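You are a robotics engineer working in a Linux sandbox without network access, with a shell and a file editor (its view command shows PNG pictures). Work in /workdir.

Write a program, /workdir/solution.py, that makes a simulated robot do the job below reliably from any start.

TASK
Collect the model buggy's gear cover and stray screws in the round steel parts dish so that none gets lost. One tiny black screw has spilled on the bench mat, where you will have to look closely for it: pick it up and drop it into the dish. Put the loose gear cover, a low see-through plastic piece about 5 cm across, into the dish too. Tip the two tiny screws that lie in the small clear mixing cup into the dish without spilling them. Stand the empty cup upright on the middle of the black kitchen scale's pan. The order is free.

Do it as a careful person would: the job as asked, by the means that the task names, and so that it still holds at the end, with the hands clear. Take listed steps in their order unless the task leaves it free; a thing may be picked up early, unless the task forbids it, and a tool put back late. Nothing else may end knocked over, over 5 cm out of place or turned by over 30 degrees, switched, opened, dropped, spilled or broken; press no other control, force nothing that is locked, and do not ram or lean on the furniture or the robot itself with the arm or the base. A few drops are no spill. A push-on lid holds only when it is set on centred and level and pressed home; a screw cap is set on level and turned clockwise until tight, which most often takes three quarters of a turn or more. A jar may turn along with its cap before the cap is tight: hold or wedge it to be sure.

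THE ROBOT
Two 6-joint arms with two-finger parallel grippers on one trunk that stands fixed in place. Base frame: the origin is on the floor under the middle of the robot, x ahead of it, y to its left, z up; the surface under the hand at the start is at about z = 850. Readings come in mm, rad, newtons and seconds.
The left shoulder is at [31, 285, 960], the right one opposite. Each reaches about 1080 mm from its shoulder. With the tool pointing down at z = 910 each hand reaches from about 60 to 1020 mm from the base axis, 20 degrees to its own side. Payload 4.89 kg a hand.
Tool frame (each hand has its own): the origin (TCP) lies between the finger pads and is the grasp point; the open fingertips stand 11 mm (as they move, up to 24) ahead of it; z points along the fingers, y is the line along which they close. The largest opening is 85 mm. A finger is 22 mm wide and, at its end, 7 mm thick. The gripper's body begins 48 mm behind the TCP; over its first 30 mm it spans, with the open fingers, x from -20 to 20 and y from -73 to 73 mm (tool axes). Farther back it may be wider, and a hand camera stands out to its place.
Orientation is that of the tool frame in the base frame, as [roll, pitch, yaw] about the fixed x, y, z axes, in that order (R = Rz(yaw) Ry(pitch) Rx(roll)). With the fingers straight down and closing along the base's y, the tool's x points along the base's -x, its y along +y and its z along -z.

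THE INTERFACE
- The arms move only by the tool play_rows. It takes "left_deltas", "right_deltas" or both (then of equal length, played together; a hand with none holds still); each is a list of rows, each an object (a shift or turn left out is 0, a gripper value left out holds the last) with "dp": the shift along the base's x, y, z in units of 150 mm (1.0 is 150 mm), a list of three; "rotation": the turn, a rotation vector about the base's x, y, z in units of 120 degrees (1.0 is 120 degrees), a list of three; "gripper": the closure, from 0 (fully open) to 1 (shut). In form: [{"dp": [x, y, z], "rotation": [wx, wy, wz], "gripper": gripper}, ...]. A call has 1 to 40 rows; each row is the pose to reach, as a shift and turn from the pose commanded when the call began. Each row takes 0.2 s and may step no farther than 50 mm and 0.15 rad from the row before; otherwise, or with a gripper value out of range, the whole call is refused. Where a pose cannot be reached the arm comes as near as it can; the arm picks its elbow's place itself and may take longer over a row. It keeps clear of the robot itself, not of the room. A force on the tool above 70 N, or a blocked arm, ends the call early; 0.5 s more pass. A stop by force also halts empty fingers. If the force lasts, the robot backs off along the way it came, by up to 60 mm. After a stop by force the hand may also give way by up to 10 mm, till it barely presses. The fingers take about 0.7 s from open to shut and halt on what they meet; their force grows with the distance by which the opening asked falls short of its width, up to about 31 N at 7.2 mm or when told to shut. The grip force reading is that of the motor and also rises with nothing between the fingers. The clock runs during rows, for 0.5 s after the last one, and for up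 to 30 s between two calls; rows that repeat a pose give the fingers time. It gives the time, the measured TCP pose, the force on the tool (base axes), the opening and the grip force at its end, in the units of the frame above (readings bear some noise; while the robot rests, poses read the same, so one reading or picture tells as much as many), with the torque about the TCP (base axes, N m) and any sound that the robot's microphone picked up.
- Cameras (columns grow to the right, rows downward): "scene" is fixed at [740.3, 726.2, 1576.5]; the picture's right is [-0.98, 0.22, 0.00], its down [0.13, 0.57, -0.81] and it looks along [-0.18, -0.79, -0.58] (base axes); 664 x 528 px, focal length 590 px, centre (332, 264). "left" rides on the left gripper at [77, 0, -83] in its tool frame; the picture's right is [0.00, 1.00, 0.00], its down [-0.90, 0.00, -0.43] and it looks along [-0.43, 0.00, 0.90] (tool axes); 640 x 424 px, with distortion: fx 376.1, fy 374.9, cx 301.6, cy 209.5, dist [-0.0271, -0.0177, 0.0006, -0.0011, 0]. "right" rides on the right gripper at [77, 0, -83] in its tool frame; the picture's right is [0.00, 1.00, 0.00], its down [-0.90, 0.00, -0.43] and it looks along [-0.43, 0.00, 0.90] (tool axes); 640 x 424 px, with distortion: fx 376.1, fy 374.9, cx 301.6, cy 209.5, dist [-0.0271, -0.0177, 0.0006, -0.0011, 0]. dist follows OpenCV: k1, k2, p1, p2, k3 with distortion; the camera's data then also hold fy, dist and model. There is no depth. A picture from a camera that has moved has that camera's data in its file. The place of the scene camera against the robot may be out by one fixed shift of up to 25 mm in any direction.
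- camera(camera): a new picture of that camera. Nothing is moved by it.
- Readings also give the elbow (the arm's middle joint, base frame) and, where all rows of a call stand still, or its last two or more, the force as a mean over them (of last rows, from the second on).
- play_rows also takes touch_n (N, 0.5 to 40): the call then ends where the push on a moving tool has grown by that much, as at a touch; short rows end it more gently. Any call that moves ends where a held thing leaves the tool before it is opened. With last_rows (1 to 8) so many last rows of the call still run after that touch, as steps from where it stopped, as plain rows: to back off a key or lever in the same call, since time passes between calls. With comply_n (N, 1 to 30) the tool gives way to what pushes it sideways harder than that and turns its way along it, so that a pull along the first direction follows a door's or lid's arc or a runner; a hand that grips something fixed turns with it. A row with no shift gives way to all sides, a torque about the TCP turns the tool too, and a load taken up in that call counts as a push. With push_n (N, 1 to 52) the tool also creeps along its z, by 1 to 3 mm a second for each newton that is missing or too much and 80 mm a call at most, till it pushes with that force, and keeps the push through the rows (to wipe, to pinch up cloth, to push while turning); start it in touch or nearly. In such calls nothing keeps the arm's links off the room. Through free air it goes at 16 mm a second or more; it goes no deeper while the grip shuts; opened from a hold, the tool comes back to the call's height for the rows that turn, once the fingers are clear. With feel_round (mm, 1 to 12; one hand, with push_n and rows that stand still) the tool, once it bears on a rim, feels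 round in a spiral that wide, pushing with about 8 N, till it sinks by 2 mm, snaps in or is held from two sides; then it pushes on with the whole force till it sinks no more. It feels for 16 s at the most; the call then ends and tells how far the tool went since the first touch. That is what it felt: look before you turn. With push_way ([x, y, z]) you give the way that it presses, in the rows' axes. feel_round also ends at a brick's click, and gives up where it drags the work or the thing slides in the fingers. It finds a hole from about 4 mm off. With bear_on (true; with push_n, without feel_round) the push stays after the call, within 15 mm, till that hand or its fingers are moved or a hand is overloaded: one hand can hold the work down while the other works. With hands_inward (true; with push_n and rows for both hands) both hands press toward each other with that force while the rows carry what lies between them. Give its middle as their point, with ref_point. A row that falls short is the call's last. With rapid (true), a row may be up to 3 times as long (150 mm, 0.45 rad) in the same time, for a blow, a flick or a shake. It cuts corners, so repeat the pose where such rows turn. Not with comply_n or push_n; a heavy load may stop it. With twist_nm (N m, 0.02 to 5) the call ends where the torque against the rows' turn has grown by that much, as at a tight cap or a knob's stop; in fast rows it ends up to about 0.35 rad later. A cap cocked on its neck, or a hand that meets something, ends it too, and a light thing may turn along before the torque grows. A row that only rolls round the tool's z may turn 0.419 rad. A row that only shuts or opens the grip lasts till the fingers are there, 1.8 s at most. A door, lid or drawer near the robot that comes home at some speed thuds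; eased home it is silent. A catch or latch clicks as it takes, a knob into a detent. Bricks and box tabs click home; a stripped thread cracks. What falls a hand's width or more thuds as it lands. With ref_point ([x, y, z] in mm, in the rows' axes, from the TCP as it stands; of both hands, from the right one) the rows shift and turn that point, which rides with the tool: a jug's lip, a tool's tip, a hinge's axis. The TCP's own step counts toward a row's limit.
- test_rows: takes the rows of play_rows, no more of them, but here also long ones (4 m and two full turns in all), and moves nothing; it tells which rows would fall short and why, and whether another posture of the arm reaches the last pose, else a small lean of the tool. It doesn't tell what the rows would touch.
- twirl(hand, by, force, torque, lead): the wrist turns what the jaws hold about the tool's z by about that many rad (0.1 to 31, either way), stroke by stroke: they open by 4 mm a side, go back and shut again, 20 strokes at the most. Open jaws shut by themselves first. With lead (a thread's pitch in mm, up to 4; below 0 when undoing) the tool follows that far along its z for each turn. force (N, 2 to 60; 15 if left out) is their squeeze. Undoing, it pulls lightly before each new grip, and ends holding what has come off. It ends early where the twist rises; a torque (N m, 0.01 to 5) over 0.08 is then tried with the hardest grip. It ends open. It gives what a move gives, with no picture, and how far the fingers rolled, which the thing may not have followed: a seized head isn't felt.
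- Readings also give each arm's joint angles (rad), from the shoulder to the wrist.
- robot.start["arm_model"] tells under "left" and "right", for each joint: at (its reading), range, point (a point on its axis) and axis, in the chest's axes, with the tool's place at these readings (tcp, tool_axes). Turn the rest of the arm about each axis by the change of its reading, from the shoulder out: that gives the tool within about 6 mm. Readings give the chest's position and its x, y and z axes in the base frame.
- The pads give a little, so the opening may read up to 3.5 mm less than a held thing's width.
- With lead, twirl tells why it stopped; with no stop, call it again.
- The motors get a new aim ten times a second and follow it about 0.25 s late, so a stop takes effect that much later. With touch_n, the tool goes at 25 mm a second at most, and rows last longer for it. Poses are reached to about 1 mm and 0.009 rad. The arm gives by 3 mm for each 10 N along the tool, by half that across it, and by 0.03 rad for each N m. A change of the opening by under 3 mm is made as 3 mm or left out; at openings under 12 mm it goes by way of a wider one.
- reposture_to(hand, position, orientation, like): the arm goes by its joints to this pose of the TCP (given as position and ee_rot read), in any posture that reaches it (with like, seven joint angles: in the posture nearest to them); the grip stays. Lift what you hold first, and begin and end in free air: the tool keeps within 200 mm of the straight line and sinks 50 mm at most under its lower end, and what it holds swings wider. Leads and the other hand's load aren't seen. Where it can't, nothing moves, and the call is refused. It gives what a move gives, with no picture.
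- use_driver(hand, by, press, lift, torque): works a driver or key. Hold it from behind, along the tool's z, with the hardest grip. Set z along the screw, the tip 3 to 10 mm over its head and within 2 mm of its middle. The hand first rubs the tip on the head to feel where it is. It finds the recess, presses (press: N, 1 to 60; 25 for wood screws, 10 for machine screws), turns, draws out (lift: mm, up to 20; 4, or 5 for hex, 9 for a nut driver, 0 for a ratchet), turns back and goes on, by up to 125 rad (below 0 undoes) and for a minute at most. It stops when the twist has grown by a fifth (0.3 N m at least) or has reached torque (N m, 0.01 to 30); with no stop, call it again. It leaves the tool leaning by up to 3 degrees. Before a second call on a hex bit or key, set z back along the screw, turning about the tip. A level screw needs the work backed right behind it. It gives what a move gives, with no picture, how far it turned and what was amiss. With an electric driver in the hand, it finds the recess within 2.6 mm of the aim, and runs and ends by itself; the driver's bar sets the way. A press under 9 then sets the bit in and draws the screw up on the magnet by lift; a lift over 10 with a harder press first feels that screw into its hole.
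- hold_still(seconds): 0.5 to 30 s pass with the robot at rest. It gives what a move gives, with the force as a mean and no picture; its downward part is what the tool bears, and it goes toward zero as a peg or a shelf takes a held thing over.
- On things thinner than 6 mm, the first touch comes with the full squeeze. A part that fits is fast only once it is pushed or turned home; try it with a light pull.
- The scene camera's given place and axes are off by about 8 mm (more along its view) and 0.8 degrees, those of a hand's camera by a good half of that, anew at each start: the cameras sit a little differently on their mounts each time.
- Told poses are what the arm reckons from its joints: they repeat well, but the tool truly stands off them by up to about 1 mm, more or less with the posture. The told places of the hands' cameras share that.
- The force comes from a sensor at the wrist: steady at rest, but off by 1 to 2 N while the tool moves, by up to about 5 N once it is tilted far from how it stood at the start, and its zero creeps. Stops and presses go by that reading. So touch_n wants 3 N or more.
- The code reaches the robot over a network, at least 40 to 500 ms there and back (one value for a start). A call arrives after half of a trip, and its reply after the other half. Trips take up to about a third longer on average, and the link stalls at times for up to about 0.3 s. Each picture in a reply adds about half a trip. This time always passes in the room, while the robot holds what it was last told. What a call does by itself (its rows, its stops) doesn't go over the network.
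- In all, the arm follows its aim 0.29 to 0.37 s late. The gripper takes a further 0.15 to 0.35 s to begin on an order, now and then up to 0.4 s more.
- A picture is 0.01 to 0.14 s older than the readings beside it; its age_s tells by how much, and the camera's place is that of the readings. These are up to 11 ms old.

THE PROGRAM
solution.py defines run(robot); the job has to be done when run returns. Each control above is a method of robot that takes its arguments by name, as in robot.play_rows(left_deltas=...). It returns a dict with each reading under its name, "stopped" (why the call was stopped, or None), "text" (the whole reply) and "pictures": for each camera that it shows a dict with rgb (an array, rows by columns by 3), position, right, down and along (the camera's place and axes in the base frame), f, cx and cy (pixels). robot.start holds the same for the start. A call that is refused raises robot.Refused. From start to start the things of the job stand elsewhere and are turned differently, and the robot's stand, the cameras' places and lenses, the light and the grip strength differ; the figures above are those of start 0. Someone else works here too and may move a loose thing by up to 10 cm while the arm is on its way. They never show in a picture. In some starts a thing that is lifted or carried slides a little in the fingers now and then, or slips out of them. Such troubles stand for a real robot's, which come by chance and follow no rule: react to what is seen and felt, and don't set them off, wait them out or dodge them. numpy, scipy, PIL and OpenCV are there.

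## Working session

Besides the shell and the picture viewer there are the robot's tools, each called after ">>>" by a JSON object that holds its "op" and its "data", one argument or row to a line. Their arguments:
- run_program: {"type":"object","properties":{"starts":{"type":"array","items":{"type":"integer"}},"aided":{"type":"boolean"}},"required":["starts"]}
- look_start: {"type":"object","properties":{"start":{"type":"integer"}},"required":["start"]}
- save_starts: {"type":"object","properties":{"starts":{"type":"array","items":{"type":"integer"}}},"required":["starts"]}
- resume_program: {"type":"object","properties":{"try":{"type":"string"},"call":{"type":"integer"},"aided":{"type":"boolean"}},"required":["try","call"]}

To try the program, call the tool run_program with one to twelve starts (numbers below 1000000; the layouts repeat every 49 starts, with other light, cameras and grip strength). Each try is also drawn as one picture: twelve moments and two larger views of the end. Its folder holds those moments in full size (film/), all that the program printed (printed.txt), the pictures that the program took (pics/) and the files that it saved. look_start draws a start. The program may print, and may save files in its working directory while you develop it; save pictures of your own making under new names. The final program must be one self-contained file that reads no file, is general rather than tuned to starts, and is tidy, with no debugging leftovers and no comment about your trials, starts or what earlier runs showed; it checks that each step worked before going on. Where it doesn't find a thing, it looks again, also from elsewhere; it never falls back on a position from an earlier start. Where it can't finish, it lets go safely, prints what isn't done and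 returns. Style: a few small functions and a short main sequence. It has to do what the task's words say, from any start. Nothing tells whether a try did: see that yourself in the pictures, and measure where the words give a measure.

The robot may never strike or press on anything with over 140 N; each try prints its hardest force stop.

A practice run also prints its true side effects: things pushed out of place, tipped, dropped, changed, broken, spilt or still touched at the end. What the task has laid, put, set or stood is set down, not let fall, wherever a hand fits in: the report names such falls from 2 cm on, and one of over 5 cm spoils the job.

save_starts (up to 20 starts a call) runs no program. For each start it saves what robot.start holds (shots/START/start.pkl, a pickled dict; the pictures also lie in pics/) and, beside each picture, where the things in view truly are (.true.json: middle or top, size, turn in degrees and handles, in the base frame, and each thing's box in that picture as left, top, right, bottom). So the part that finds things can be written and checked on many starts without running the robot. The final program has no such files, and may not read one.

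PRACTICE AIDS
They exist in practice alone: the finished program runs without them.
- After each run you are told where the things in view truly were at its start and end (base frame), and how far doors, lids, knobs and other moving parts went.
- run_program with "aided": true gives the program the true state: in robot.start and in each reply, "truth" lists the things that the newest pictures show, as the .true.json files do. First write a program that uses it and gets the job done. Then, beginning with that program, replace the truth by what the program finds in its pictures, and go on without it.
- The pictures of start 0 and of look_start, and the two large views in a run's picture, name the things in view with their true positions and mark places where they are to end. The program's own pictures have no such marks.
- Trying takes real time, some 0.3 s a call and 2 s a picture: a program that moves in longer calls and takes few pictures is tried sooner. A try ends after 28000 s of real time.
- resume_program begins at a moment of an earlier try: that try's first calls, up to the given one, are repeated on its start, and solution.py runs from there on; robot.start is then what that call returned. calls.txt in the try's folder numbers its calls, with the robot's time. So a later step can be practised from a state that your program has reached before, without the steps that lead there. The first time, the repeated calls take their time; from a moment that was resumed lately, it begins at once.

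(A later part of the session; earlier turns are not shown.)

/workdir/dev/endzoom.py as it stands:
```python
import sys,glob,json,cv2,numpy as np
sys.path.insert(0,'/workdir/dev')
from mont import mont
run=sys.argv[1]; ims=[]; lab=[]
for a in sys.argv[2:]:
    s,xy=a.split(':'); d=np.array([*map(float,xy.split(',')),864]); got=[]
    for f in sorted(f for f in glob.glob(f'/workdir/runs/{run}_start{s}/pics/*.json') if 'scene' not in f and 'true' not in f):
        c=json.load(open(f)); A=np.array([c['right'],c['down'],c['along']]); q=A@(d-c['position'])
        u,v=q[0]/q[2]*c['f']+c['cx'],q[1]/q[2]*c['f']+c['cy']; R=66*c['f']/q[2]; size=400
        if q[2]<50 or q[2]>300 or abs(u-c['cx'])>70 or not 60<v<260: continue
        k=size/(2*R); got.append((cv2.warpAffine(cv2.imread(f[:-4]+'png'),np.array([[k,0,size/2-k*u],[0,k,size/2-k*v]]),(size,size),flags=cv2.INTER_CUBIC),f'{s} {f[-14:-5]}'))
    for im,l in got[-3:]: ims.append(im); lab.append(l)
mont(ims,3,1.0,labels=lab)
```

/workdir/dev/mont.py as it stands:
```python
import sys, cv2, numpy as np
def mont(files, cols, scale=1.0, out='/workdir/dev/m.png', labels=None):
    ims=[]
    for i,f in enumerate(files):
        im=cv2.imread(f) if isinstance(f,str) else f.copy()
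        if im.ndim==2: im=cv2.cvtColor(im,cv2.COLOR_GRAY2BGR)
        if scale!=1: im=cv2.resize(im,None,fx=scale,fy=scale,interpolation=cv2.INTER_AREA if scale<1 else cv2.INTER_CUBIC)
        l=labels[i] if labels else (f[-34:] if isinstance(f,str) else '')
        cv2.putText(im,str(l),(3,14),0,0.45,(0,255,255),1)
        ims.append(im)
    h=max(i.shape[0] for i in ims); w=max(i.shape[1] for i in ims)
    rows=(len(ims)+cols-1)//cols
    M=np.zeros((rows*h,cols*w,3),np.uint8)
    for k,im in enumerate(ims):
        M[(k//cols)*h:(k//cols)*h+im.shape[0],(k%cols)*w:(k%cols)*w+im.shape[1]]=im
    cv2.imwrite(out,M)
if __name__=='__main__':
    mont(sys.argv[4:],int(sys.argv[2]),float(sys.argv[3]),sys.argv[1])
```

```bash
cd /workdir; sed -n 1,470p dev/sol.py
```

```text
"""Collect the stray screws and the gear cover in the parts dish, and stand the cup on the scale.

Lengths are in mm and angles in rad. A hand's pose is [x, y, z, heading, lean]: at lean 0 the
fingers point down and close across the heading; a lean swings their tips toward the heading.
Things are found by the way in which they hide or veil the weave of the bench mat.
"""
from collections import Counter, namedtuple
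from contextlib import suppress
from functools import cached_property
from itertools import combinations, product, zip_longest

import cv2
import numpy as np
from scipy import ndimage as ndi
from scipy.optimize import least_squares
from scipy.spatial.transform import Rotation as Rot

MAT = 850.0
WEAVE = np.array([[0.0269, 0.0806], [0.0806, -0.0269]])  # the mat's checks, in cycles per mm
DISH_FLOOR, DISH_RIM, PAN_HEIGHT, CUP_HEIGHT = 14, 42, 18, 55  # above the mat
PAN_AHEAD = 18  # the pan's middle from the scale's, away from the display
CAMERA = np.array([77.0, 0.0, -83.0])  # in the tool frame
CUP_LEAN, POUR_TILT, LYING = np.radians([50, 123, 84])  # the hand's lean at an upright cup; tilts of the cup
FAINT, CLEAR = 1.25, 2.9  # scores of a speck that may be a screw
NO_BENCH = 1  # marks the height map before the bench's edge, where nothing stands but no mat lies
OPEN, CELL, UP = 85.2, 2.0, np.array([0, 0, 1.0, 0, 0])
SURVEY = [(400, 390, 1130, 0), (560, 390, 1130, 0.3), (720, 390, 1130, 0), (860, 370, 1130, -0.3),
          (850, 130, 1130, -0.5), (720, 130, 1130, -0.3), (600, 130, 1130, -0.25), (560, 130, 1130, -0.25),
          (560, 130, 1130, 0), (540, 90, 1070, 0), (520, 130, 1070, 0.3), (400, 130, 1130, -0.3)]

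# How a thing is held: the tool point that comes to it, that point's height, the opening before the grip
# and in it, the widths that prove a sound hold, the radius of the load, and the costs of lean and skew.
Grip = namedtuple('Grip', 'name point height wide tight widths bulk costs')
SCREW = Grip('screw', (9, 0, 24.3), 1, 18, 0, (1.3, 5.4), 5, (200, 40))
CUP = Grip('cup', (0, 0, 3), 37, 70, 37, (38.5, 52), 45, (60, 0))
FALLEN_CUP = Grip('cup', (0, 0, 11), 21, 70, 35, (36.5, 52), 45, (60, 0))
COVER = Grip('cover', (0, 0, 22.5), 2, 70, 25, (27.5, 60), 35, (60, 10))


class Mishap(Exception):
    """A step went wrong and has to be begun again."""


class Missing(Mishap):
    """A thing was not found, so the whole bench has to be looked over again."""


class Places(dict):
    def __missing__(self, name):
        raise Missing(f'the {name} was not found')


# ---------------------------------------------------------------- geometry

def unit(angle):
    return np.array([np.cos(angle), np.sin(angle)])


def distance(a, b):
    return np.linalg.norm(np.asarray(a)[..., :2] - np.asarray(b)[..., :2], axis=-1)


def tool_axes(heading, lean):
    return Rot.from_euler('yz', [-lean, heading]).as_matrix() @ np.diag([-1.0, 1.0, -1.0])


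def grid(centre, half, step):
    spans = [np.arange(-h, h + step / 2, step) + c for c, h in zip(centre, np.broadcast_to(half, 2))]
    return np.stack(np.meshgrid(*spans, indexing='ij'), -1)


CHART, FINE_CHART = (grid((700, -50), (460, 600), step) for step in (CELL, 1))  # the mapped part of the bench
PATCH = grid((0, 0), 170, CELL)  # the ground of a template


def chart_value(layer, points):
    cells = np.moveaxis(points[..., :2] - CHART[0, 0], -1, 0) / CELL
    return ndi.map_coordinates(layer, cells, order=0, mode='nearest')


def ring(inner, outer, points=PATCH):
    return (distance(points, (0, 0)) >= inner) & (distance(points, (0, 0)) <= outer)


def box(length, width, angle, points=PATCH):
    along, across = points @ unit(angle), points @ unit(angle + np.pi / 2)
    return (np.abs(along) <= length / 2) & (np.abs(across) <= width / 2)


def oval(length, width, angle):
    return np.hypot(PATCH @ unit(angle) / length, PATCH @ unit(angle + np.pi / 2) / width) <= 0.5


def subdivide(poses, step, turn):
    """The way from the first pose through the others, in steps of limited shift and turn."""
    way = []
    for a, b in zip(poses, poses[1:]):
        count = max(np.linalg.norm((b - a)[:3]) / step, np.linalg.norm((b - a)[3:]) / turn, 1)
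        way += list(np.linspace(a, b, int(np.ceil(count)) + 1)[1:])
    return way


def gripper_hull(opening):
    """Points on the fingers, their links, the palm, the camera and the wrist, in the tool frame."""
    tip, half = np.interp(opening, [17, 42, 68, 85], [24.3, 22.2, 16.8, 11.1]), opening / 2
    parts = [((-11, 0, 11), (half, half + 9), tip), ((-11, 11), (half, half + 20), tip - 36),
             ((-20, 0, 20), (0, 25, 45, 62 + opening / 8), tip - 58), ((-56, -30, 30), (0, 25), -84),
             ((65, 88), (0, 22), -85), ((100,), (0, 22), -106), ((-60, 0, 60), (0, 30, 60), -200)]
    return np.array([(x, side * y, z) for xs, ys, z in parts for x in xs for y in ys for side in (1, -1)])


# ---------------------------------------------------------------- pictures

def blur(image, sigma):
    return cv2.GaussianBlur(image.astype(np.float32), (0, 0), sigma)


def local_mean(image, where, sigma):
    return blur(image * where, sigma) / (blur(where, sigma) + 1e-9)


def over(layer, region):
    """The mean of a layer under a template's region, for every place of the template."""
    return cv2.filter2D(layer, -1, region / region.sum(), borderType=cv2.BORDER_CONSTANT)


def peaks(score, points, least, apart):
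    """The places of a score's local maxima, best first."""
    top = (score == ndi.maximum_filter(score, apart)) & (score > least)
    return list(points[top][np.argsort(-score[top])])


class View:
    """A hand camera's picture. `mount` corrects the camera's place: a shift, and a turn times 500."""

    def __init__(self, picture, mount, opening, bulk):
        self.picture, self.mount = picture, mount
        v, u = np.indices(picture['rgb'].shape[:2])
        side, gap = np.abs(u - picture['cx']), 1.55 * opening - 12
        fingers = (v > 240) & (side > gap) & (side < gap + 85 + 1.6 * (v - 240))
        self.free = ~fingers & (np.hypot(side, v - 327) >= 3.7 * bulk)

    def frame(self, mount=None):
        mount = self.mount if mount is None else mount
        axes = np.array([self.picture[key] for key in ('right', 'down', 'along')], float).T
        return self.picture['position'] + axes @ mount[:3], axes @ Rot.from_rotvec(mount[3:] / 500).as_matrix()

    def flat(self, points, height=0):
        """The log colours of a level grid of points, and which of them are seen."""
        (eye, axes), lens = self.frame(), self.picture
        drop, step = eye[2] - MAT - height, points[1, 0, 0] - points[0, 0, 0]
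        x, y, z = np.moveaxis((points - eye[:2]) @ axes[:2] - drop * axes[2], -1, 0)
        x, y = x / np.maximum(z, 1), y / np.maximum(z, 1)
        k1, k2, p1, p2, k3 = lens['dist']
        r2 = np.minimum(x * x + y * y, 2)
        gain = 1 + r2 * (k1 + r2 * (k2 + r2 * k3))
        u = (x * gain + 2 * p1 * x * y + p2 * (r2 + 2 * x * x)) * lens['f'] + lens['cx']
        v = (y * gain + 2 * p2 * x * y + p1 * (r2 + 2 * y * y)) * lens['fy'] + lens['cy']
        source = np.dstack([blur(lens['rgb'], max(150 * step / drop, 0.3)), self.free])
        flat = cv2.remap(source, u.astype(np.float32), v.astype(np.float32), cv2.INTER_LINEAR)
        return np.log(flat[..., :3] + 15), (flat[..., 3] > 0.99) & (r2 < 2) & (distance(points, eye) < 1.9 * drop)

    def relief(self, points):
        """The fine light and shade on the mat, and where it is seen."""
        rgb, seen = self.flat(points)
        grey, step = rgb.mean(2), points[1, 0, 0] - points[0, 0, 0]
        return (grey - local_mean(grey, seen, 6 / step)) * seen, seen

    @cached_property
    def layers(self):
        """For each cell of the chart: is it seen, bare mat, veiled by clear plastic, bright?"""
        rgb, seen = self.flat(CHART)
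        grey, relief = rgb.mean(2), self.relief(CHART)[0]

        def mean(image, mm=4.5, where=seen):
            return local_mean(image, where, mm / CELL)

        waves = [2 * np.pi * CHART @ k for k in WEAVE]
        weave = np.minimum(*[np.hypot(mean(relief * np.cos(w)), mean(relief * np.sin(w))) for w in waves])
        purity = 2 * weave / np.sqrt(mean(relief ** 2) + 1e-4)
        mat = ndi.minimum_filter((purity > 0.75) & seen, 5)
        mat &= weave > 0.85 * mean(weave, 40, mat)
        woven = weave > 0.68 * mean(weave, 30, mat)
        lift = mean(grey) - mean(grey, 30, mat)
        tint = np.hypot(*[mean(hue, 3) - mean(hue, 30, mat) for hue in np.moveaxis(np.diff(rgb), -1, 0)])
        kinds = [seen, woven & (purity > 0.62), ~woven & (lift > 0.08) & (tint < 0.16), lift > 0.4]
        return (np.dstack(kinds) & ndi.minimum_filter(seen, 5)[..., None]).astype(np.uint8)

    def layers_at(self, height):
        """The layers as they lie behind the points of a level plane."""
        eye = self.frame()[0]
        zoom = 1 - height / (eye[2] - MAT)
        row, column = (1 - zoom) * (eye[:2] - CHART[0, 0]) / CELL
        return cv2.warpAffine(self.layers, np.array([[zoom, 0, column], [0, zoom, row]]), CHART.shape[1::-1])


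def calibrate(views):
    """Fit a camera's mount so that the weave lies alike in all its views, from near pairs to far."""
    mount, corners = views[0].mount, np.argwhere(np.ones((46, 60)))[:, ::-1].astype(np.float32) * 10

    def apart(a, b):
        (p, s), (q, t) = a.frame(), b.frame()
        return np.linalg.norm(p - q) + 300 * Rot.from_matrix(s @ t.T).magnitude()

    def rays(view, cells):
        eye, axes = view.frame()
        return (np.c_[CHART[0, 0] + CELL * cells[:, ::-1], np.full(len(cells), MAT)] - eye) @ axes

    def landing(view, directions, trial):
        eye, axes = view.frame(trial)
        directions = directions @ axes.T
        return eye[:2] + directions[:, :2] * (MAT - eye[2]) / directions[:, 2:]

    def misfit(change):
        trial = mount + change
        gaps = [(landing(a, p, trial) - landing(b, q, trial)).ravel() for a, b, p, q in pairs]
        return np.concatenate(gaps + [0.05 * trial])

    mount[:] = 0
    for reach in (105, 180, 270, 340):
        pairs, reliefs = [], {view: view.relief(CHART) for view in views}
        for a, b in (pair for pair in combinations(views, 2) if apart(*pair) < reach):
            shared = ndi.minimum_filter(reliefs[a][1] & reliefs[b][1], 19)
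            p = corners[shared[:460:10, :600:10].ravel()]
            if len(p) > 10:
                images = [np.clip(128 + 150 * reliefs[view][0], 0, 255).astype(np.uint8) for view in (a, b)]
                q, found, error = cv2.calcOpticalFlowPyrLK(*images, p, None, winSize=(17, 17), maxLevel=0)
                good = (found[:, 0] > 0) & (error[:, 0] < 14)
                pairs.append((a, b, rays(a, p[good]), rays(b, q[good])))
        fit = least_squares(misfit, np.zeros(6), bounds=(-30 - mount, 30 - mount), loss='cauchy', f_scale=0.5)
        mount += 0.999 * fit.x
    if np.median(np.abs(fit.fun)) > 0.8:
        raise Mishap('the views of the mat do not fit together')


def level(views, height):
    """The views' vote, from -1 to 1, on a level plane: is a point filled, veiled, bright?"""
    seen, bare, veiled, bright = np.moveaxis(sum(v.layers_at(height).astype(np.float32) for v in views), -1, 0)
    return np.array([seen - 2 * bare, 2 * veiled - seen, 2 * bright - seen]) / np.maximum(seen, 1)


def skyline(views):
    """How high things may stand in each cell: up to where some view sees bare mat behind them."""
    standing = np.array([~np.any([v.layers_at(h)[..., 1] for v in views], 0) for h in range(0, 240, 6)])
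    tops = 6.0 * np.logical_and.accumulate(standing).sum(0)
    tops[:np.argmax(np.mean(tops == 0, 1) > 0.3) + 3] = NO_BENCH
    return tops


# ---------------------------------------------------------------- finding things

def match_dish(views):
    filled, bright = level(views, DISH_RIM)[0], level(views, DISH_FLOOR)[2]
    yield (over(filled, ring(62, 80)) - over(filled, ring(82, 96)) + over(bright, ring(0, 58))) / 3, 0


def match_scale(views):
    filled = level(views, PAN_HEIGHT)[0]
    for angle in np.radians(range(-90, 90, 5)):
        yield (over(filled, box(226, 176, angle)) - over(filled, box(256, 206, angle) & ~box(230, 180, angle))) / 2, angle


def match_cup(views):
    (filled, mouth, _), foot = level(views, CUP_HEIGHT - 2), level(views, 4)[1]
    yield (over(mouth, ring(0, 22)) + over(foot, ring(0, 16)) - over(filled, ring(25, 35))) / 3, 0


def match_cover(views):
    filled, veiled, _ = level(views, 4)
    for angle in np.radians(range(-90, 90, 15)):
        inside, around = oval(56, 40, angle), oval(80, 64, angle) & ~oval(62, 46, angle)
        yield (over(filled + veiled, inside) - over(filled, around)) / 3, angle


# For each thing: its templates, the least score from close by, the range to look from, and the aims along the heading.
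THINGS = {'dish': (match_dish, 0.27, 225, [0]), 'scale': (match_scale, 0.7, 380, [-55, 55]),
          'cup': (match_cup, 0.65, 195, [0]), 'cover': (match_cover, 0.58, 170, [0])}


def find(name, views, allowed):
    """A thing's [x, y, angle] at its best match in the allowed cells, or None."""
    match, least = THINGS[name][:2]
    least = 0.46 if len(views) > 2 else least
    score, angle = max(((score * allowed, angle) for score, angle in match(views)), key=lambda m: m[0].max())
    return np.r_[peaks(score, CHART, least, 9)[0], angle] if score.max() > least else None


def pan_way(scale, views):
    """The pan lies off the scale's middle, away from the display, which is bright in every view."""
    bright = level(views, PAN_HEIGHT)[2] > 0.7
    ends = [way * unit(scale[2]) for way in (1, -1)]
    display = [bright[box(24, 56, scale[2], CHART - scale[:2] + 80 * end)].mean() for end in ends]
    return ends[int(display[1] > display[0] + 0.1)]


def without_weave(relief, bare, step):
    """Flatten the peaks that the bare mat's pattern makes in a relief's spectrum."""
    def smooth(spectrum, width):
        return ndi.gaussian_filter(spectrum, width * step * np.array(bare.shape), mode='wrap')

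    power = smooth(np.abs(np.fft.fft2(relief * blur(bare, 4 / step) ** 2)) ** 2, 0.008) + 1e-9
    gain = np.minimum(1, 1.2 * np.exp(smooth(np.log(power), 0.05)) / power)
    return np.fft.ifft2(np.fft.fft2(relief) * gain).real


def oddness(view, points, earlier=None):
    """What is left of a view without the weave, or without an earlier view, as multiples of the usual rest."""
    relief, seen = view.relief(points)
    step, bare = points[1, 0, 0] - points[0, 0, 0], chart_value(view.layers[..., 1], points) > 0
    if not bare.any():
        return 0 * relief, bare
    rest = without_weave(relief, bare, step) if earlier is None else relief - earlier.relief(points)[0]
    return rest / (np.median(np.abs(rest[bare])) + 1e-9), ndi.minimum_filter(seen, int(12 / step), mode='constant')


def screws_on_mat(views, points, least, earlier=()):
    """Small, mostly dark specks that stand out from bare mat all round them, best first."""
    step, speck, stir, count = points[1, 0, 0] - points[0, 0, 0], 0, 0, 0
    for view, before in zip_longest(views, earlier):
        rest, seen = oddness(view, points, before)
        speck += seen * np.log(blur(rest ** 2 * np.where(rest < 0, 1, 0.3), 1.3 / step) + 1)
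        stir += seen * np.log(blur(rest ** 2, 1.3 / step) + 1)
        count += seen
    enough, count = count > len(views) // 10, np.maximum(count, 1)
    around = cv2.dilate(np.where(enough, stir / count, 4), ring(6.5, 10, grid((0, 0), 10, step)).astype(np.uint8))
    score = np.exp((speck / count - np.maximum(around, 2.5)) / 2)
    bare = np.all([chart_value(over(level(group, 0)[0], ring(10, 20)), points) < -0.3 for group in (views, earlier) if group], 0)
    return peaks(score * bare * enough, points, least, int(12 / step))


def screws_on_floor(view, centre, radius, height, least):
    """Round dark spots on the light floor of the dish or the cup."""
    points = grid(centre, radius + 8, 0.5)
    grey = view.flat(points, height)[0].mean(2)
    xx, yy, xy = (2.8 ** 2 * ndi.gaussian_filter(grey, 2.8, order) for order in ((2, 0), (0, 2), (1, 1)))
    hollow = (xx + yy) / 2 - np.hypot((xx - yy) / 2, xy)
    return peaks(hollow * (distance(points, centre) < radius), points, least, 11)


def outline(body, eye, height, bands):
    """The bands inside and outside the outline of a resting body, as an eye sees it on a level plane."""
    shade = eye[:2] + (body[:, :2] - eye[:2]) * (eye[2] - height) / (eye[2] - body[:, 2:] + body[:, 2].min())
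    hull = cv2.convexHull(np.round(8 * (shade[:, ::-1] + 56)).astype(np.int32))
    inside = cv2.fillConvexPoly(np.zeros((113, 113), np.uint8), hull, 1, shift=3) > 0
    return inside & ~ndi.binary_erosion(inside, None, bands[0]), ~inside & ndi.binary_dilation(inside, None, bands[1])


def best_lie(views, near, radius, floor, circles, lies, bands, darken=1):
    """The score, [x, y, angle] and tilt at which a light body, spanned by circles (x, radius, z), best fits the views."""
    hull = np.array([[x + r * np.cos(t), r * np.sin(t), z] for x, r, z in circles for t in np.arange(0, 6.3, 0.2)])
    points, height, fits = grid(near, radius + 55, 1), 0.44 * np.ptp(hull[:, 2]), []
    flats = [view.flat(points, floor + height) for view in views]
    greys = [np.where(seen, ndi.minimum_filter(rgb.mean(2), darken), np.median(rgb[seen])) for rgb, seen in flats]
    for angle, tilt in lies:
        body = Rot.from_euler('yz', [tilt, angle]).apply(hull)
        regions = [outline(body, view.frame()[0] - [*near[:2], MAT + floor], height, bands) for view in views]
        score = np.mean([over(grey, inner) - over(grey, outer) for grey, (inner, outer) in zip(greys, regions)], 0)
        score[distance(points, near) > radius] = -1
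        fits.append((score.max(), np.r_[points.reshape(-1, 2)[score.argmax()], angle], tilt))
    return max(fits, key=lambda fit: fit[0])


def cup_lie(views, near, floor):
    """The best of the cup's fits on its foot, on its mouth and on its side, each followed up from a point."""
    def fit(lies, place=near):
        for radius in (55, 25, 14):
            score, place, tilt = best_lie(views, place, radius, floor, [(0, 17, -27.5), (0, 22.5, 27.5)], lies, (3, 3))
        return score, place, tilt

    kinds = [(0, 0)], [(0, np.pi)], [(angle, LYING) for angle in np.radians(range(0, 360, 10))]
    return max(map(fit, kinds), key=lambda lie: lie[0])


def cover_lie(view, near):
    circles = [(-5.5, 19.5, 0), (-5.5, 17.5, 11), (16, 12, 0), (16, 9.5, 11)]
    return best_lie([view], near, 16, 0, circles, [(angle, 0) for angle in np.radians(range(0, 360, 10))], (30, 12), 3)[1]


def cover_in_dish(view, dish):
    """Whether the dish's smooth floor shows more fine edges than a few screws can make."""
    points = grid(dish, 64, 0.5)
    grey = view.flat(points, DISH_FLOOR + 4)[0].mean(2)
    edges = blur(np.abs(blur(grey, 1) - blur(grey, 2)), 1) > 0.01
    return edges[distance(points, dish) < 52].mean() > 0.06


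# ---------------------------------------------------------------- moving

class Hand:
    def __init__(self, robot, name, side, places):
        self.robot, self.name, self.side, self.places = robot, name, side, places
        self.base, self.mount = np.array([60.0, 420.0 * side]), np.zeros(6)
        self.load = self.taken_at = None
        self.read(robot.start)

    def read(self, reply):
        self.axes = Rot.from_euler('xyz', reply[self.name + '_ee_rot']).as_matrix()
        heading = np.arctan2(-self.axes[0, 1], self.axes[1, 1])
        lean = np.arctan2(self.axes[:2, 2] @ unit(heading), -self.axes[2, 2])
        self.pose = np.r_[reply[self.name + '_position'], heading, lean]
        self.opening = reply[self.name + '_grip_width']

    @property
    def bulk(self):
        return self.load.bulk if self.load else 0

    def look(self):
        picture = self.robot.camera(camera=self.name)['pictures'][self.name]
        return View(picture, self.mount, self.opening, self.bulk)

    def outward(self, point):
        return np.arctan2(point[1] - self.base[1], point[0] - self.base[0])

    def reaches(self, pose):
        """Whether upper arm and forearm span the way from the shoulder to the wrist."""
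        z = tool_axes(*pose[3:])[:, 2]
        wrist = pose[:3] - 242 * z
        radius = max(distance(wrist, self.base), 128)
        tilt = np.arctan2(z[:2] @ unit(self.outward(wrist) + self.side * np.arcsin(127 / radius)), -z[2])
        return np.hypot(np.sqrt(radius ** 2 - 127 ** 2) - 100 * np.cos(tilt), wrist[2] - 960 - 100 * np.sin(tilt)) < 813

    def leaned(self, pose):
        """The pose with as much more lean as the arm needs to reach it."""
        pose = np.array(pose, float)
        while not self.reaches(pose) and pose[4] < 0.7:
            pose[4] += 0.02
        return pose

    def row(self, pose):
        rotation = Rot.from_matrix(tool_axes(*pose[3:]) @ self.axes.T).as_rotvec()
        return {'dp': list((pose - self.pose)[:3] / 150), 'rotation': list(rotation / np.radians(120))}

    def play(self, rows, **limits):
        """Play rows and tell whether they ended at a touch; any other stop is a mishap."""
        try:
            reply = self.robot.play_rows(**{self.name + '_deltas': rows}, **limits)
        except self.robot.Refused as refusal:
            raise Mishap(f'a move was refused: {refusal}') from None
        self.read(reply)
        stop = reply['stopped'] or ''
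        if self.load and ('left the tool' in stop or self.opening < self.load.widths[0] - 1):
            raise Mishap(f'the {self.unload()} slipped out of the fingers')
        if stop and 'as was asked' not in stop:
            raise Mishap(stop)
        return bool(stop)

    def move(self, *way, step=40, turn=0.12, **limits):
        """Go along straight lines through poses; True if a touch ended the move."""
        for slack in (0.2, 3, 3, 3, 4):
            if all(np.linalg.norm((pose - self.pose) * [1, 1, 1, 50, 50]) < slack for pose in way):
                return False
            poses = subdivide([self.pose, *way], step, turn)
            rows = [self.row(pose) for pose in poses[:38]]
            if self.play(rows + rows[-1:], **limits):
                return True
            way = poses[38:] or poses[-1:]
        raise Mishap('the arm cannot reach its place')

    def unload(self):
        """Take the load to lie under the fingers from now on, and give its name."""
        grip, self.load = self.load, None
        self.places[grip.name] = np.r_[(self.pose[:3] + self.axes @ grip.point)[:2], 0]
        return grip.name

    def set_opening(self, opening):
        self.play([{'gripper': 1 - opening / OPEN}] * 4)


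class Bench:
    """The two hands, and what is known of the things on the bench."""
```

```bash
cd /workdir; sed -n 470,920p dev/sol.py
```

```text
    """The two hands, and what is known of the things on the bench."""

    def __init__(self, robot):
        self.places, self.grabs = Places(), Counter()
        self.hands = [Hand(robot, 'left', 1, self.places), Hand(robot, 'right', -1, self.places)]
        self.surveys, self.tops = [], np.zeros(CHART.shape[:2])
        self.possible = {name: np.ones(CHART.shape[:2], bool) for name in THINGS}
        self.screws, self.poured, self.pinch_heading = [], False, 0.0

    def survey(self):
        """Picture the whole bench from above with both hands, and map it."""
        views = []
        for hand in self.hands:
            self.park()
            for x, y, z, heading in SURVEY:
                hand.move(hand.leaned([x, y * hand.side, z, heading * hand.side, 0]))
                views.append(hand.look())
            calibrate(views[-len(SURVEY):])
        self.surveys.append(views)
        self.tops = skyline(views)
        kept = {'cup': self.places['cup']} if self.floor('cup') else {}
        self.places.clear()
        self.places.update(kept)
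        for name in THINGS:
            if name in kept or self.sight(name, views):
                self.tops[self.footprint(name, 14)] = 0
            else:  # places that were ruled out get another chance
                self.possible[name][:] = True

    def sight(self, name, views, near=(0, 0), radius=np.inf):
        """Note where the views show a thing, apart from the others; False if they don't show it."""
        allowed = self.possible[name] & (distance(CHART, near) < radius)
        if name in ('cup', 'cover'):
            allowed &= (self.tops != NO_BENCH) & (self.tops < 200)
            for other in self.places.keys() - {name, 'screw'}:
                allowed &= ~self.footprint(other, 10)
        place = find(name, views, allowed)
        if place is not None:
            self.places[name] = place
        return place is not None

    def near(self, name, other, margin=0):
        """Whether a thing is thought to lie on another one, or within a margin of it."""
        return {name, other} <= self.places.keys() and chart_value(self.footprint(other, margin), self.places[name][None])[0]

    def floor(self, name):
        return PAN_HEIGHT if self.near(name, 'scale') else 0

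    def footprint(self, name, margin=0):
        place = self.places[name]
        if name == 'scale':
            return box(220 + 2 * margin, 170 + 2 * margin, place[2], CHART - place[:2])
        return distance(CHART, place) < margin + {'dish': 76, 'cup': 23, 'cover': 26}[name]

    def heights(self, spread, without=()):
        """The height of all that stands on the mat, widened by a spread."""
        tops = self.tops.copy()
        for name, top in (('scale', PAN_HEIGHT + 3), ('cover', 20), ('dish', DISH_RIM), ('cup', CUP_HEIGHT + self.floor('cup'))):
            if name in self.places and name not in without:
                tops[self.footprint(name)] = top
        return MAT + cv2.dilate(tops, ring(0, spread, grid((0, 0), spread, CELL)).astype(np.uint8))

    def hand_for(self, *points):
        """The hand that is nearer to the points; the other one is parked."""
        hand = min(self.hands, key=lambda h: max(distance(p, h.base) for p in points))
        self.park(but=hand)
        return hand

    def park(self, but=None):
        for hand in self.hands:
            home = np.array([260, 540 * hand.side, 1200, 0, 0], float)
            if hand is not but and distance(hand.pose, home) > 10:
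                self.hover(hand, home)

    def hover(self, hand, goal):
        """Go across to the goal or to a point above it, clear of all things; a load stays low."""
        heights, hull = self.heights(16), gripper_hull(hand.opening)
        via = [self.detour(hand.pose, goal)] if hand.load and distance(hand.pose, goal) > 150 else []
        way = np.array([hand.pose, *subdivide([hand.pose, *via, goal], 10, 0.04)])
        safe = np.array([pose[2] - clearance(pose, hull, heights) + 20 + hand.bulk / 3 for pose in way])
        if hand.load:
            way[:, 2] = np.maximum(ndi.maximum_filter(safe, 9), min(hand.pose[2], goal[2]))
        else:
            way[:, 2] = np.maximum(safe.max(), way[:, 2])
        if way[0, 2] > hand.pose[2] + 5:
            hand.move(hand.leaned(way[0]))
        hand.move(*map(hand.leaned, way[::-3][::-1]))

    def detour(self, start, goal):
        """A pose to carry a thing by, so that it stays over bare mat as far as it can."""
        cluttered, middle = (self.heights(24) > MAT).astype(float), (start + goal) / 2
        points, parts = grid(middle[:2], 150, 25).reshape(-1, 2), np.linspace(0, 1, 40)[:, None, None]
        cost = sum(distance(points, end) * (1 + 5 * chart_value(cluttered, end[:2] + parts * (points - end[:2])).mean(0))
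                   for end in (start, goal))
        return np.r_[points[np.argmin(cost)], middle[2:]]

    def look_at(self, hand, point, reach, turn=0.0):
        """Picture a point of the mat from about `reach` mm above, or from higher where things stand."""
        heights, heading = self.heights(16), hand.outward(point) + turn
        slant = 0.16 if hand.bulk > 20 else 0.25
        eye = CAMERA + np.array([-np.sin(slant), 0, np.cos(slant)]) * np.arange(reach, 500, 20)[:, None]
        poses = [aimed(hand, np.r_[point[:2], MAT], tool_point, heading) for tool_point in eye]
        clear = [p for p in poses if hand.reaches(p) and clearance(p, gripper_hull(hand.opening), heights) > 12 + hand.bulk / 2]
        if not clear:
            raise Missing('there is no room to look from')
        self.hover(hand, clear[0])
        hand.move(clear[0])
        return hand.look()

    def locate(self, hand, name, turn=0.0):
        """Look at a thing from close by until it is seen where it was thought to be; else rule that place out."""
        reach, aims = THINGS[name][2:]
        with suppress(Missing):
            for side in turn + np.array([0, 0.3, -0.3, 0.15, -0.15]):
                thought = self.places[name]
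                views = [self.look_at(hand, thought[:2] + aim * unit(hand.outward(thought) + side), reach, side) for aim in aims]
                if not self.sight(name, views, thought, 130):
                    self.search(hand, name, thought)
                elif distance(self.places[name], thought) < 9:
                    return views[-1]
        self.possible[name] &= ~self.footprint(name, 15)
        raise Missing(f'the {name} is not seen where it was thought to be')

    def search(self, hand, name, near):
        """Look for a thing from higher up and from three sides of a point."""
        aims = [near[:2] + 70 * unit(hand.outward(near) + side) for side in (-1.6, np.pi, 1.6)]
        if not self.sight(name, [self.look_at(hand, aim, 340) for aim in aims], near, 220):
            raise Missing(f'the {name} is not where it was looked for')


def clearance(pose, hull, heights):
    points = pose[:3] + hull @ tool_axes(*pose[3:]).T
    return np.min(points[:, 2] - chart_value(heights, points))


def aimed(hand, point, tool_point, heading, lean=0.0):
    """The pose with the least lean that brings a point of the tool to a point of the room."""
    while True:
        pose = np.r_[point - tool_axes(heading, lean) @ tool_point, heading, lean]
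        if hand.reaches(pose) or lean > 0.7:
            return pose
        lean += 0.01


def grip_plans(bench, hand, grip, place, floor=0, lean=0.0):
    """The poses in which a hand can hold a thing at a place, each with a cost for want of room, lean and skew."""
    without = [grip.name, 'dish'] if floor == DISH_FLOOR else [grip.name]
    maps = [bench.heights(spread, without) for spread in (4, 10, 18, 28)]
    point = np.r_[place[:2], MAT + floor + grip.height]
    for turn in np.radians(range(-90, 91, 10)):
        pose = aimed(hand, point, grip.point, hand.outward(place) + turn, lean)
        if grip is COVER:  # leaning pads reach below the top of its low wall only near their corner
            pose = aimed(hand, point + np.sin(pose[4]) * np.r_[15 * unit(pose[3]), 11.5], grip.point, *pose[3:])
        if grip is SCREW:  # leaning pads come down to the mat only near their corner; level ones do all along
            pose[:3] += tool_axes(*pose[3:])[:, 0] * np.clip(0.55 / max(np.sin(pose[4]), 1e-3) - 2, 0, grip.point[0])
        room = [clearance(pose, gripper_hull(grip.wide), heights) - 8 * (grip is CUP) for heights in maps]
        skew = abs(np.sin(pose[3] - place[2]))
        if hand.reaches(pose):
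            yield -np.minimum(room, 0).sum() + np.dot(grip.costs, (pose[4], skew)) + 4 * abs(turn), pose


def grip_pose(bench, hand, grip, place, floor=0, lean=0.0):
    plans = list(grip_plans(bench, hand, grip, place, floor, lean))
    if not plans:
        raise Mishap(f'the {grip.name} is out of reach')
    return min(plans, key=lambda plan: plan[0])[1]


def hand_to_fetch(bench, grip, place):
    """The hand that can best take a thing from a place to the dish; the other one is parked."""
    def cost(hand):
        way = max(distance(point, hand.base) for point in (place, bench.places['dish']))
        return way / 10 + min((plan[0] for plan in grip_plans(bench, hand, grip, place)), default=np.inf)

    hand = min(bench.hands, key=cost)
    bench.park(but=hand)
    return hand


def pick_up(bench, hand, grip, pose):
    bench.grabs[grip.name] += 1
    bench.hover(hand, pose)
    hand.set_opening(grip.wide)
    if hand.move(pose + (8 if grip is SCREW else 0) * UP, step=5, touch_n=4):
        raise Mishap(f'the fingers met something on their way to the {grip.name}')
    if grip is SCREW:
        hand.move(pose - 6 * UP, step=1.5, touch_n=3)
        hand.move(hand.pose - 0.8 * UP)
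    hand.set_opening(grip.tight)
    if not grip.widths[0] < hand.opening < grip.widths[1]:
        raise Mishap(f'the fingers have no sound hold of the {grip.name}')
    hand.load, hand.taken_at = grip, hand.pose
    bench.places.pop(grip.name, None)
    if grip is not SCREW:  # from now on, look-alikes that have stood on the bench all along are ruled out
        bench.possible[grip.name] &= bench.tops < 12
    hand.move(hand.pose + 6 * UP, step=1.5)


def set_down(bench, hand, pose):
    """Lower what the hand holds until it rests, let go and rise."""
    bench.hover(hand, pose)
    if hand.move(pose + 18 * UP, step=5, touch_n=4):
        raise Mishap(f'the {hand.load.name} met something on its way down')
    hand.move(pose - 16 * UP, step=1.5, touch_n=3)
    let_go(hand)


def let_go(hand):
    if hand.load:
        hand.unload()
    hand.set_opening(min(hand.opening + 16, OPEN))
    hand.move(hand.leaned(hand.pose + 55 * UP), step=15)
    hand.set_opening(OPEN)


def recover(bench):
    """After a mishap: put back what is still held, and clear the hands."""
    for hand in bench.hands:
        if hand.load:
            with suppress(Mishap):
                set_down(bench, hand, hand.taken_at)
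        if hand.opening < OPEN - 3:
            with suppress(Mishap):
                let_go(hand)


# ---------------------------------------------------------------- the steps

def count_screws(bench, wanted):
    """Whether the dish shows so many screws, seen from up to three sides."""
    hand = bench.hand_for(bench.places['dish'])
    for turn in (0, 0.9, -0.9):
        view = bench.look_at(hand, bench.places['dish'], 200, turn) if turn else bench.locate(hand, 'dish')
        bench.screws = screws_on_floor(view, bench.places['dish'], 64, DISH_FLOOR + 2, 0.11)
        if len(bench.screws) >= wanted:
            return True
    return False


def screw_spots(bench):
    """Where to look closely: where a screw was left, else where the mat has changed or shows a speck."""
    if 'screw' in bench.places:
        yield bench.places['screw'][:2], FAINT
        return
    if len(bench.surveys) > 1:
        yield from ((spot, FAINT) for spot in screws_on_mat(bench.surveys[-1], FINE_CHART, 1.3, bench.surveys[0])[:5])
    yield from ((spot, CLEAR) for spot in screws_on_mat(bench.surveys[-1], FINE_CHART, 0.7)[:5 * len(bench.surveys)])


def seek_screw(bench, hand, spot, least):
    """Where two close views agree on a screw: a clear one, or right at the spot a fainter one."""
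    def specks(near, reach, turn):
        points = grid(near, 128, 0.5)
        return screws_on_mat([bench.look_at(hand, near, reach, turn)], points, np.where(distance(points, spot) < 10, least, CLEAR))

    with suppress(Mishap):
        for speck in specks(spot, 180, 0)[:2]:
            for screw in specks(speck, 145, 0.3):
                if distance(screw, speck) < 6:
                    return screw


def fetch_screw(bench):
    """Find a screw on the mat and drop it into the dish from just above its floor; False if none is found."""
    for spot, least in screw_spots(bench):
        hand = hand_to_fetch(bench, SCREW, np.r_[spot, bench.pinch_heading])
        screw = seek_screw(bench, hand, spot, least)
        if screw is not None:
            break
    else:
        return False
    bench.places['screw'] = np.r_[screw, bench.pinch_heading]
    pose = grip_pose(bench, hand, SCREW, bench.places['screw'])
    bench.pinch_heading = pose[3] + np.pi / 2  # if this pinch fails, the next one comes from the side
    pick_up(bench, hand, SCREW, pose)
    bench.locate(hand, 'dish')
    dish = bench.places['dish']
    point = np.r_[dish[:2] + 22 * unit(hand.outward(dish)), MAT + DISH_FLOOR + 6]
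    pose = aimed(hand, point, SCREW.point, hand.outward(dish))
    bench.hover(hand, pose)
    hand.move(pose, step=5, touch_n=4)
    let_go(hand)
    return True


def collect_screw(bench):
    if bench.near('screw', 'dish', 60) and count_screws(bench, 1):
        return
    if not fetch_screw(bench):
        raise Missing('the spilled screw was not found')
    if not count_screws(bench, 1):
        raise Mishap('the spilled screw is not seen in the dish')


def find_pan(bench, hand):
    bench.locate(hand, 'scale')
    return np.r_[bench.places['scale'][:2] + PAN_AHEAD * pan_way(bench.places['scale'], bench.surveys[-1]), 0]


def cup_spots(bench, hand):
    """Where to look for the cup: where it was left, on the mat round there, and all over the scale."""
    if 'cup' in bench.places:
        left = bench.places['cup']
        yield left
        with suppress(Missing):
            bench.places['cup'] = left
            bench.search(hand, 'cup', left)
            yield bench.places['cup']
    scale = bench.places['scale']
    for along, across in product((-60, 0, 60), (-35, 35)):
        yield np.r_[scale[:2] + along * unit(scale[2]) + across * unit(scale[2] + np.pi / 2), 0]


def view_cup(bench, hand):
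    """Look at the cup from two sides, note its place, and give its tilt and the views."""
    for spot in cup_spots(bench, hand):
        bench.places['cup'] = spot
        for _ in range(3):
            near = bench.places['cup']
            views = [bench.look_at(hand, near, 220, turn) for turn in (-0.4, 0.4)]
            score, bench.places['cup'], tilt = cup_lie(views, near, bench.floor('cup'))
            if score < (0.36 if bench.floor('cup') else 0.26):
                break
            if distance(near, bench.places['cup']) < 20:
                return tilt, views
    del bench.places['cup']
    raise Missing('the cup is not where it was left')


def turn_cup(bench, hand, tilt):
    """Give a fallen cup a quarter turn: from its mouth onto its side, or from its side onto its foot."""
    place, floor = bench.places['cup'], bench.floor('cup')
    if tilt > LYING:
        pick_up(bench, hand, FALLEN_CUP, grip_pose(bench, hand, FALLEN_CUP, place, floor + 7, CUP_LEAN))
        set_down(bench, hand, grip_pose(bench, hand, FALLEN_CUP, place, floor, CUP_LEAN + LYING - np.pi))
    else:
        heading = hand.outward(place) + np.arctan(np.tan(place[2] - hand.outward(place)))
        way, point = np.cos(heading - place[2]), np.r_[place[:2], MAT + floor + FALLEN_CUP.height]
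        pick_up(bench, hand, FALLEN_CUP, aimed(hand, point, FALLEN_CUP.point, heading, way * (CUP_LEAN - LYING)))
        set_down(bench, hand, grip_pose(bench, hand, FALLEN_CUP, place, floor + 7, way * CUP_LEAN))


def pour(bench, hand):
    """Bring the cup upright over the dish, tip it there with its lip low, and right it again."""
    dish, turn = bench.places['dish'], 1.2 * hand.side
    bench.hover(hand, np.r_[dish[:2], MAT, hand.outward(dish) + turn, CUP_LEAN])
    bench.locate(hand, 'dish', turn)
    dish = bench.places['dish']
    heading = hand.outward(dish) + hand.side * np.pi / 2
    pose = np.r_[dish[:2] - 15 * unit(heading), MAT + 76, heading, CUP_LEAN - POUR_TILT]
    above = np.r_[pose[:2], pose[2] + 40, heading, 0]
    bench.hover(hand, above)
    hand.move(above, np.r_[pose[:4], CUP_LEAN - np.pi / 2], step=20, turn=0.1)
    hand.move(pose, turn=0.05)
    hand.play([{}] * 6)
    bench.poured = True
    hand.move(above, np.r_[above[:4], CUP_LEAN])


def cup_is_done(bench, hand, pan):
    """Whether the cup stands empty on the middle of the pan; a fallen cup is turned up first."""
    tilt, views = view_cup(bench, hand)
    if tilt:
        turn_cup(bench, hand, tilt)
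        raise Mishap('the cup had fallen over')
    if bench.floor('cup') and all(screws_on_floor(view, bench.places['cup'], 16, PAN_HEIGHT + 3, 0.05) for view in views):
        bench.poured = False
    return bench.poured and distance(bench.places['cup'], pan) < 12


def empty_cup(bench):
    hand = bench.hand_for(bench.places['dish'])
    pan = find_pan(bench, hand)
    if not bench.grabs['cup']:
        bench.locate(hand, 'cup')
    elif cup_is_done(bench, hand, pan):
        return
    pick_up(bench, hand, CUP, grip_pose(bench, hand, CUP, bench.places['cup'], bench.floor('cup'), CUP_LEAN))
    if not bench.poured:
        pour(bench, hand)
    set_down(bench, hand, grip_pose(bench, hand, CUP, pan, PAN_HEIGHT, CUP_LEAN))
    if not cup_is_done(bench, hand, find_pan(bench, hand)):
        raise Mishap('the cup does not stand empty on the middle of the pan')


def check_pour(bench):
    if count_screws(bench, 3):
        return
    bench.survey()
    if fetch_screw(bench):
        raise Mishap('a screw lay on the mat')
    print(f'Only {len(bench.screws)} screws can be told apart in the dish, but none is seen on the mat.')


def holds_cover(bench):
    hand = bench.hand_for(bench.places['dish'])
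    view = bench.locate(hand, 'dish')
    dish = bench.places['dish']
    return cover_in_dish(view, dish) or any(cover_in_dish(bench.look_at(hand, dish, 200, turn), dish) for turn in (0.9, -0.9))


def collect_cover(bench):
    if bench.grabs['cover'] and bench.near('cover', 'dish', 60) and holds_cover(bench):
        return
    hand = hand_to_fetch(bench, COVER, bench.places['cover'])
    bench.places['cover'] = cover_lie(bench.locate(hand, 'cover'), bench.places['cover'])
    lean = grip_pose(bench, hand, COVER, bench.places['dish'], DISH_FLOOR)[4]
    pick_up(bench, hand, COVER, grip_pose(bench, hand, COVER, bench.places['cover'], lean=lean))
    bench.locate(hand, 'dish')
    spots = [bench.places['dish'][:2] + 14 * unit(angle) for angle in np.radians(range(0, 360, 30))]
    spot = max(spots, key=lambda s: min([distance(s, screw) for screw in bench.screws], default=0))
    set_down(bench, hand, grip_pose(bench, hand, COVER, np.r_[spot, hand.outward(spot)], DISH_FLOOR, hand.taken_at[4]))
    if not holds_cover(bench):
        raise Mishap('the cover is not seen in the dish')


def attempt(bench, step, tries=14):
    """Try a step until its own checks pass, with a new survey whenever something is missing."""
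    unmapped = not bench.surveys
    for _ in range(tries):
        try:
            if unmapped:
                bench.survey()
                unmapped = False
            return step(bench)
        except Mishap as mishap:
            print(f'{step.__name__}: {mishap}')
            unmapped |= isinstance(mishap, Missing)
            recover(bench)
    print(f'Not done: {step.__name__}.')


def run(robot):
    bench = Bench(robot)
    for step in (collect_screw, empty_cup, check_pour, collect_cover):
        attempt(bench, step)
    attempt(bench, empty_cup)  # only looks, unless the cup has been moved meanwhile
    with suppress(Mishap):
        bench.park()
```

```bash
cd /workdir; python3 dev/endview.py 027 30:619,-66 31:529,-315 32:523,-159 33:439,-440 34:580,-423 35:570,-373 36:495,-199 37:494,-265 38:492,-351; cat runs/027_start34/printed.txt; echo; cat runs/027_start35/printed.txt; ls runs/027_start34 runs/027_start35
```

```text
collect_screw: stopped in row 3 (right hand): the held thing left the tool; the commanded pose is now the measured one
collect_screw: the fingers have no sound hold of the screw
collect_screw: stopped in row 3 (right hand): the force on the tool passed its limit at 70 N (the readings are from after the stop); the commanded pose is now the measured one
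collect_screw: the fingers have no sound hold of the screw
collect_screw: the fingers have no sound hold of the screw
collect_screw: the spilled screw was not found
collect_screw: the arm cannot reach its place
collect_screw: the spilled screw was not found
collect_screw: the arm cannot reach its place
collect_screw: the fingers have no sound hold of the screw
collect_screw: the spilled screw was not found
collect_screw: the arm cannot reach its place
collect_screw: the arm cannot reach its place
collect_screw: the arm cannot reach its place
Not done: collect_screw.
Only 2 screws can be told apart in the dish, but none is seen on the mat.

collect_screw: the fingers have no sound hold of the screw
collect_screw: the fingers have no sound hold of the screw
collect_screw: the screw slipped out of the fingers
collect_screw: stopped in row 3 (right hand): the held thing left the tool; the commanded pose is now the measured one
collect_cover: the cover slipped out of the fingers
runs/027_start34:
calls.txt
film
film.png
pics
printed.txt
solution.py

runs/027_start35:
calls.txt
film
film.png
pics
printed.txt
solution.py
```

View /workdir/dev/m.png

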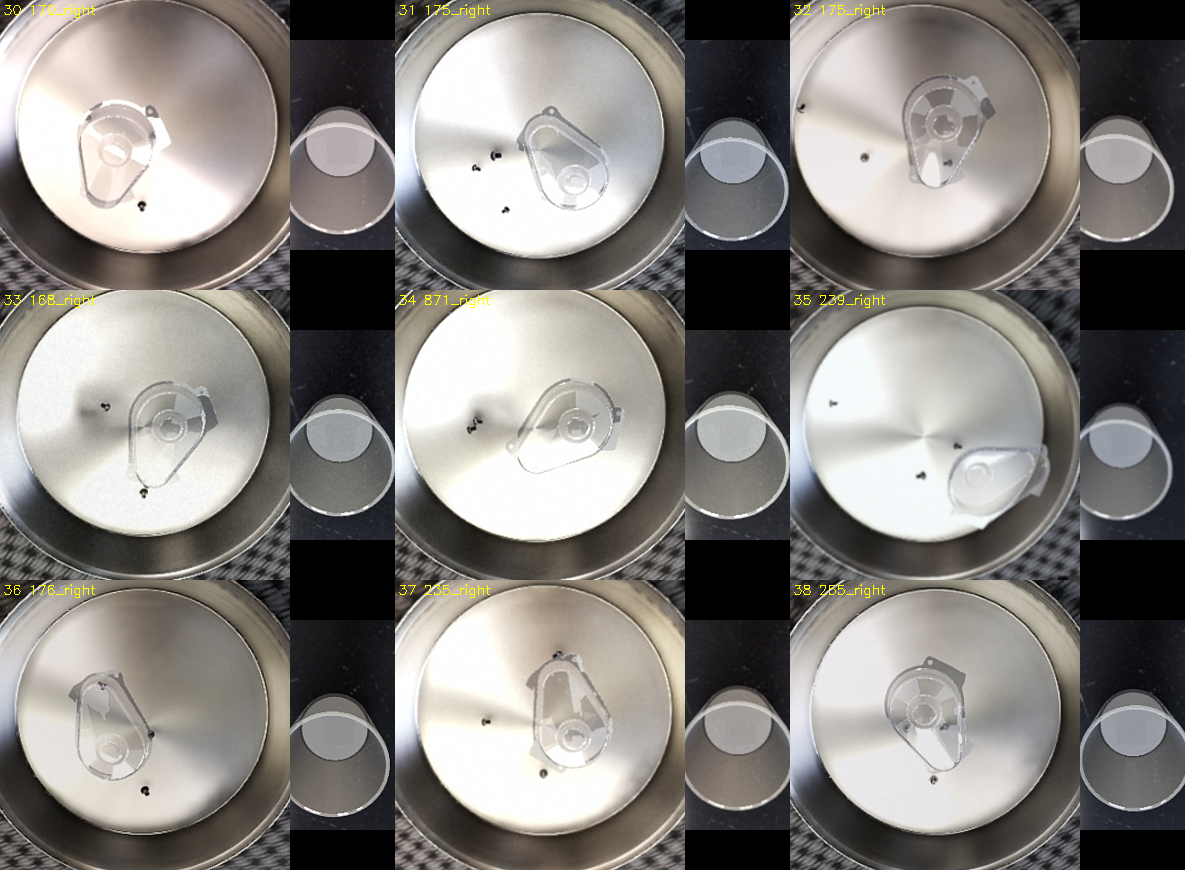

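```bash
cd /workdir; python3 dev/endzoom.py 027 30:619,-66 33:439,-440; sed -n 1,10p runs/027_start34/calls.txt | cut -c1-250; wc -l runs/027_start34/calls.txt; grep -n "stopped\|70 N" runs/027_start34/calls.txt | cut -c1-250 | head -30
```

```text
1 4.2 s play_rows
2 7.7 s play_rows
3 9.8 s play_rows
4 9.9 s camera
5 11.8 s play_rows
6 11.9 s camera
7 13.7 s play_rows
8 13.8 s camera
9 15.8 s play_rows
10 16.0 s camera
825 runs/027_start34/calls.txt
```

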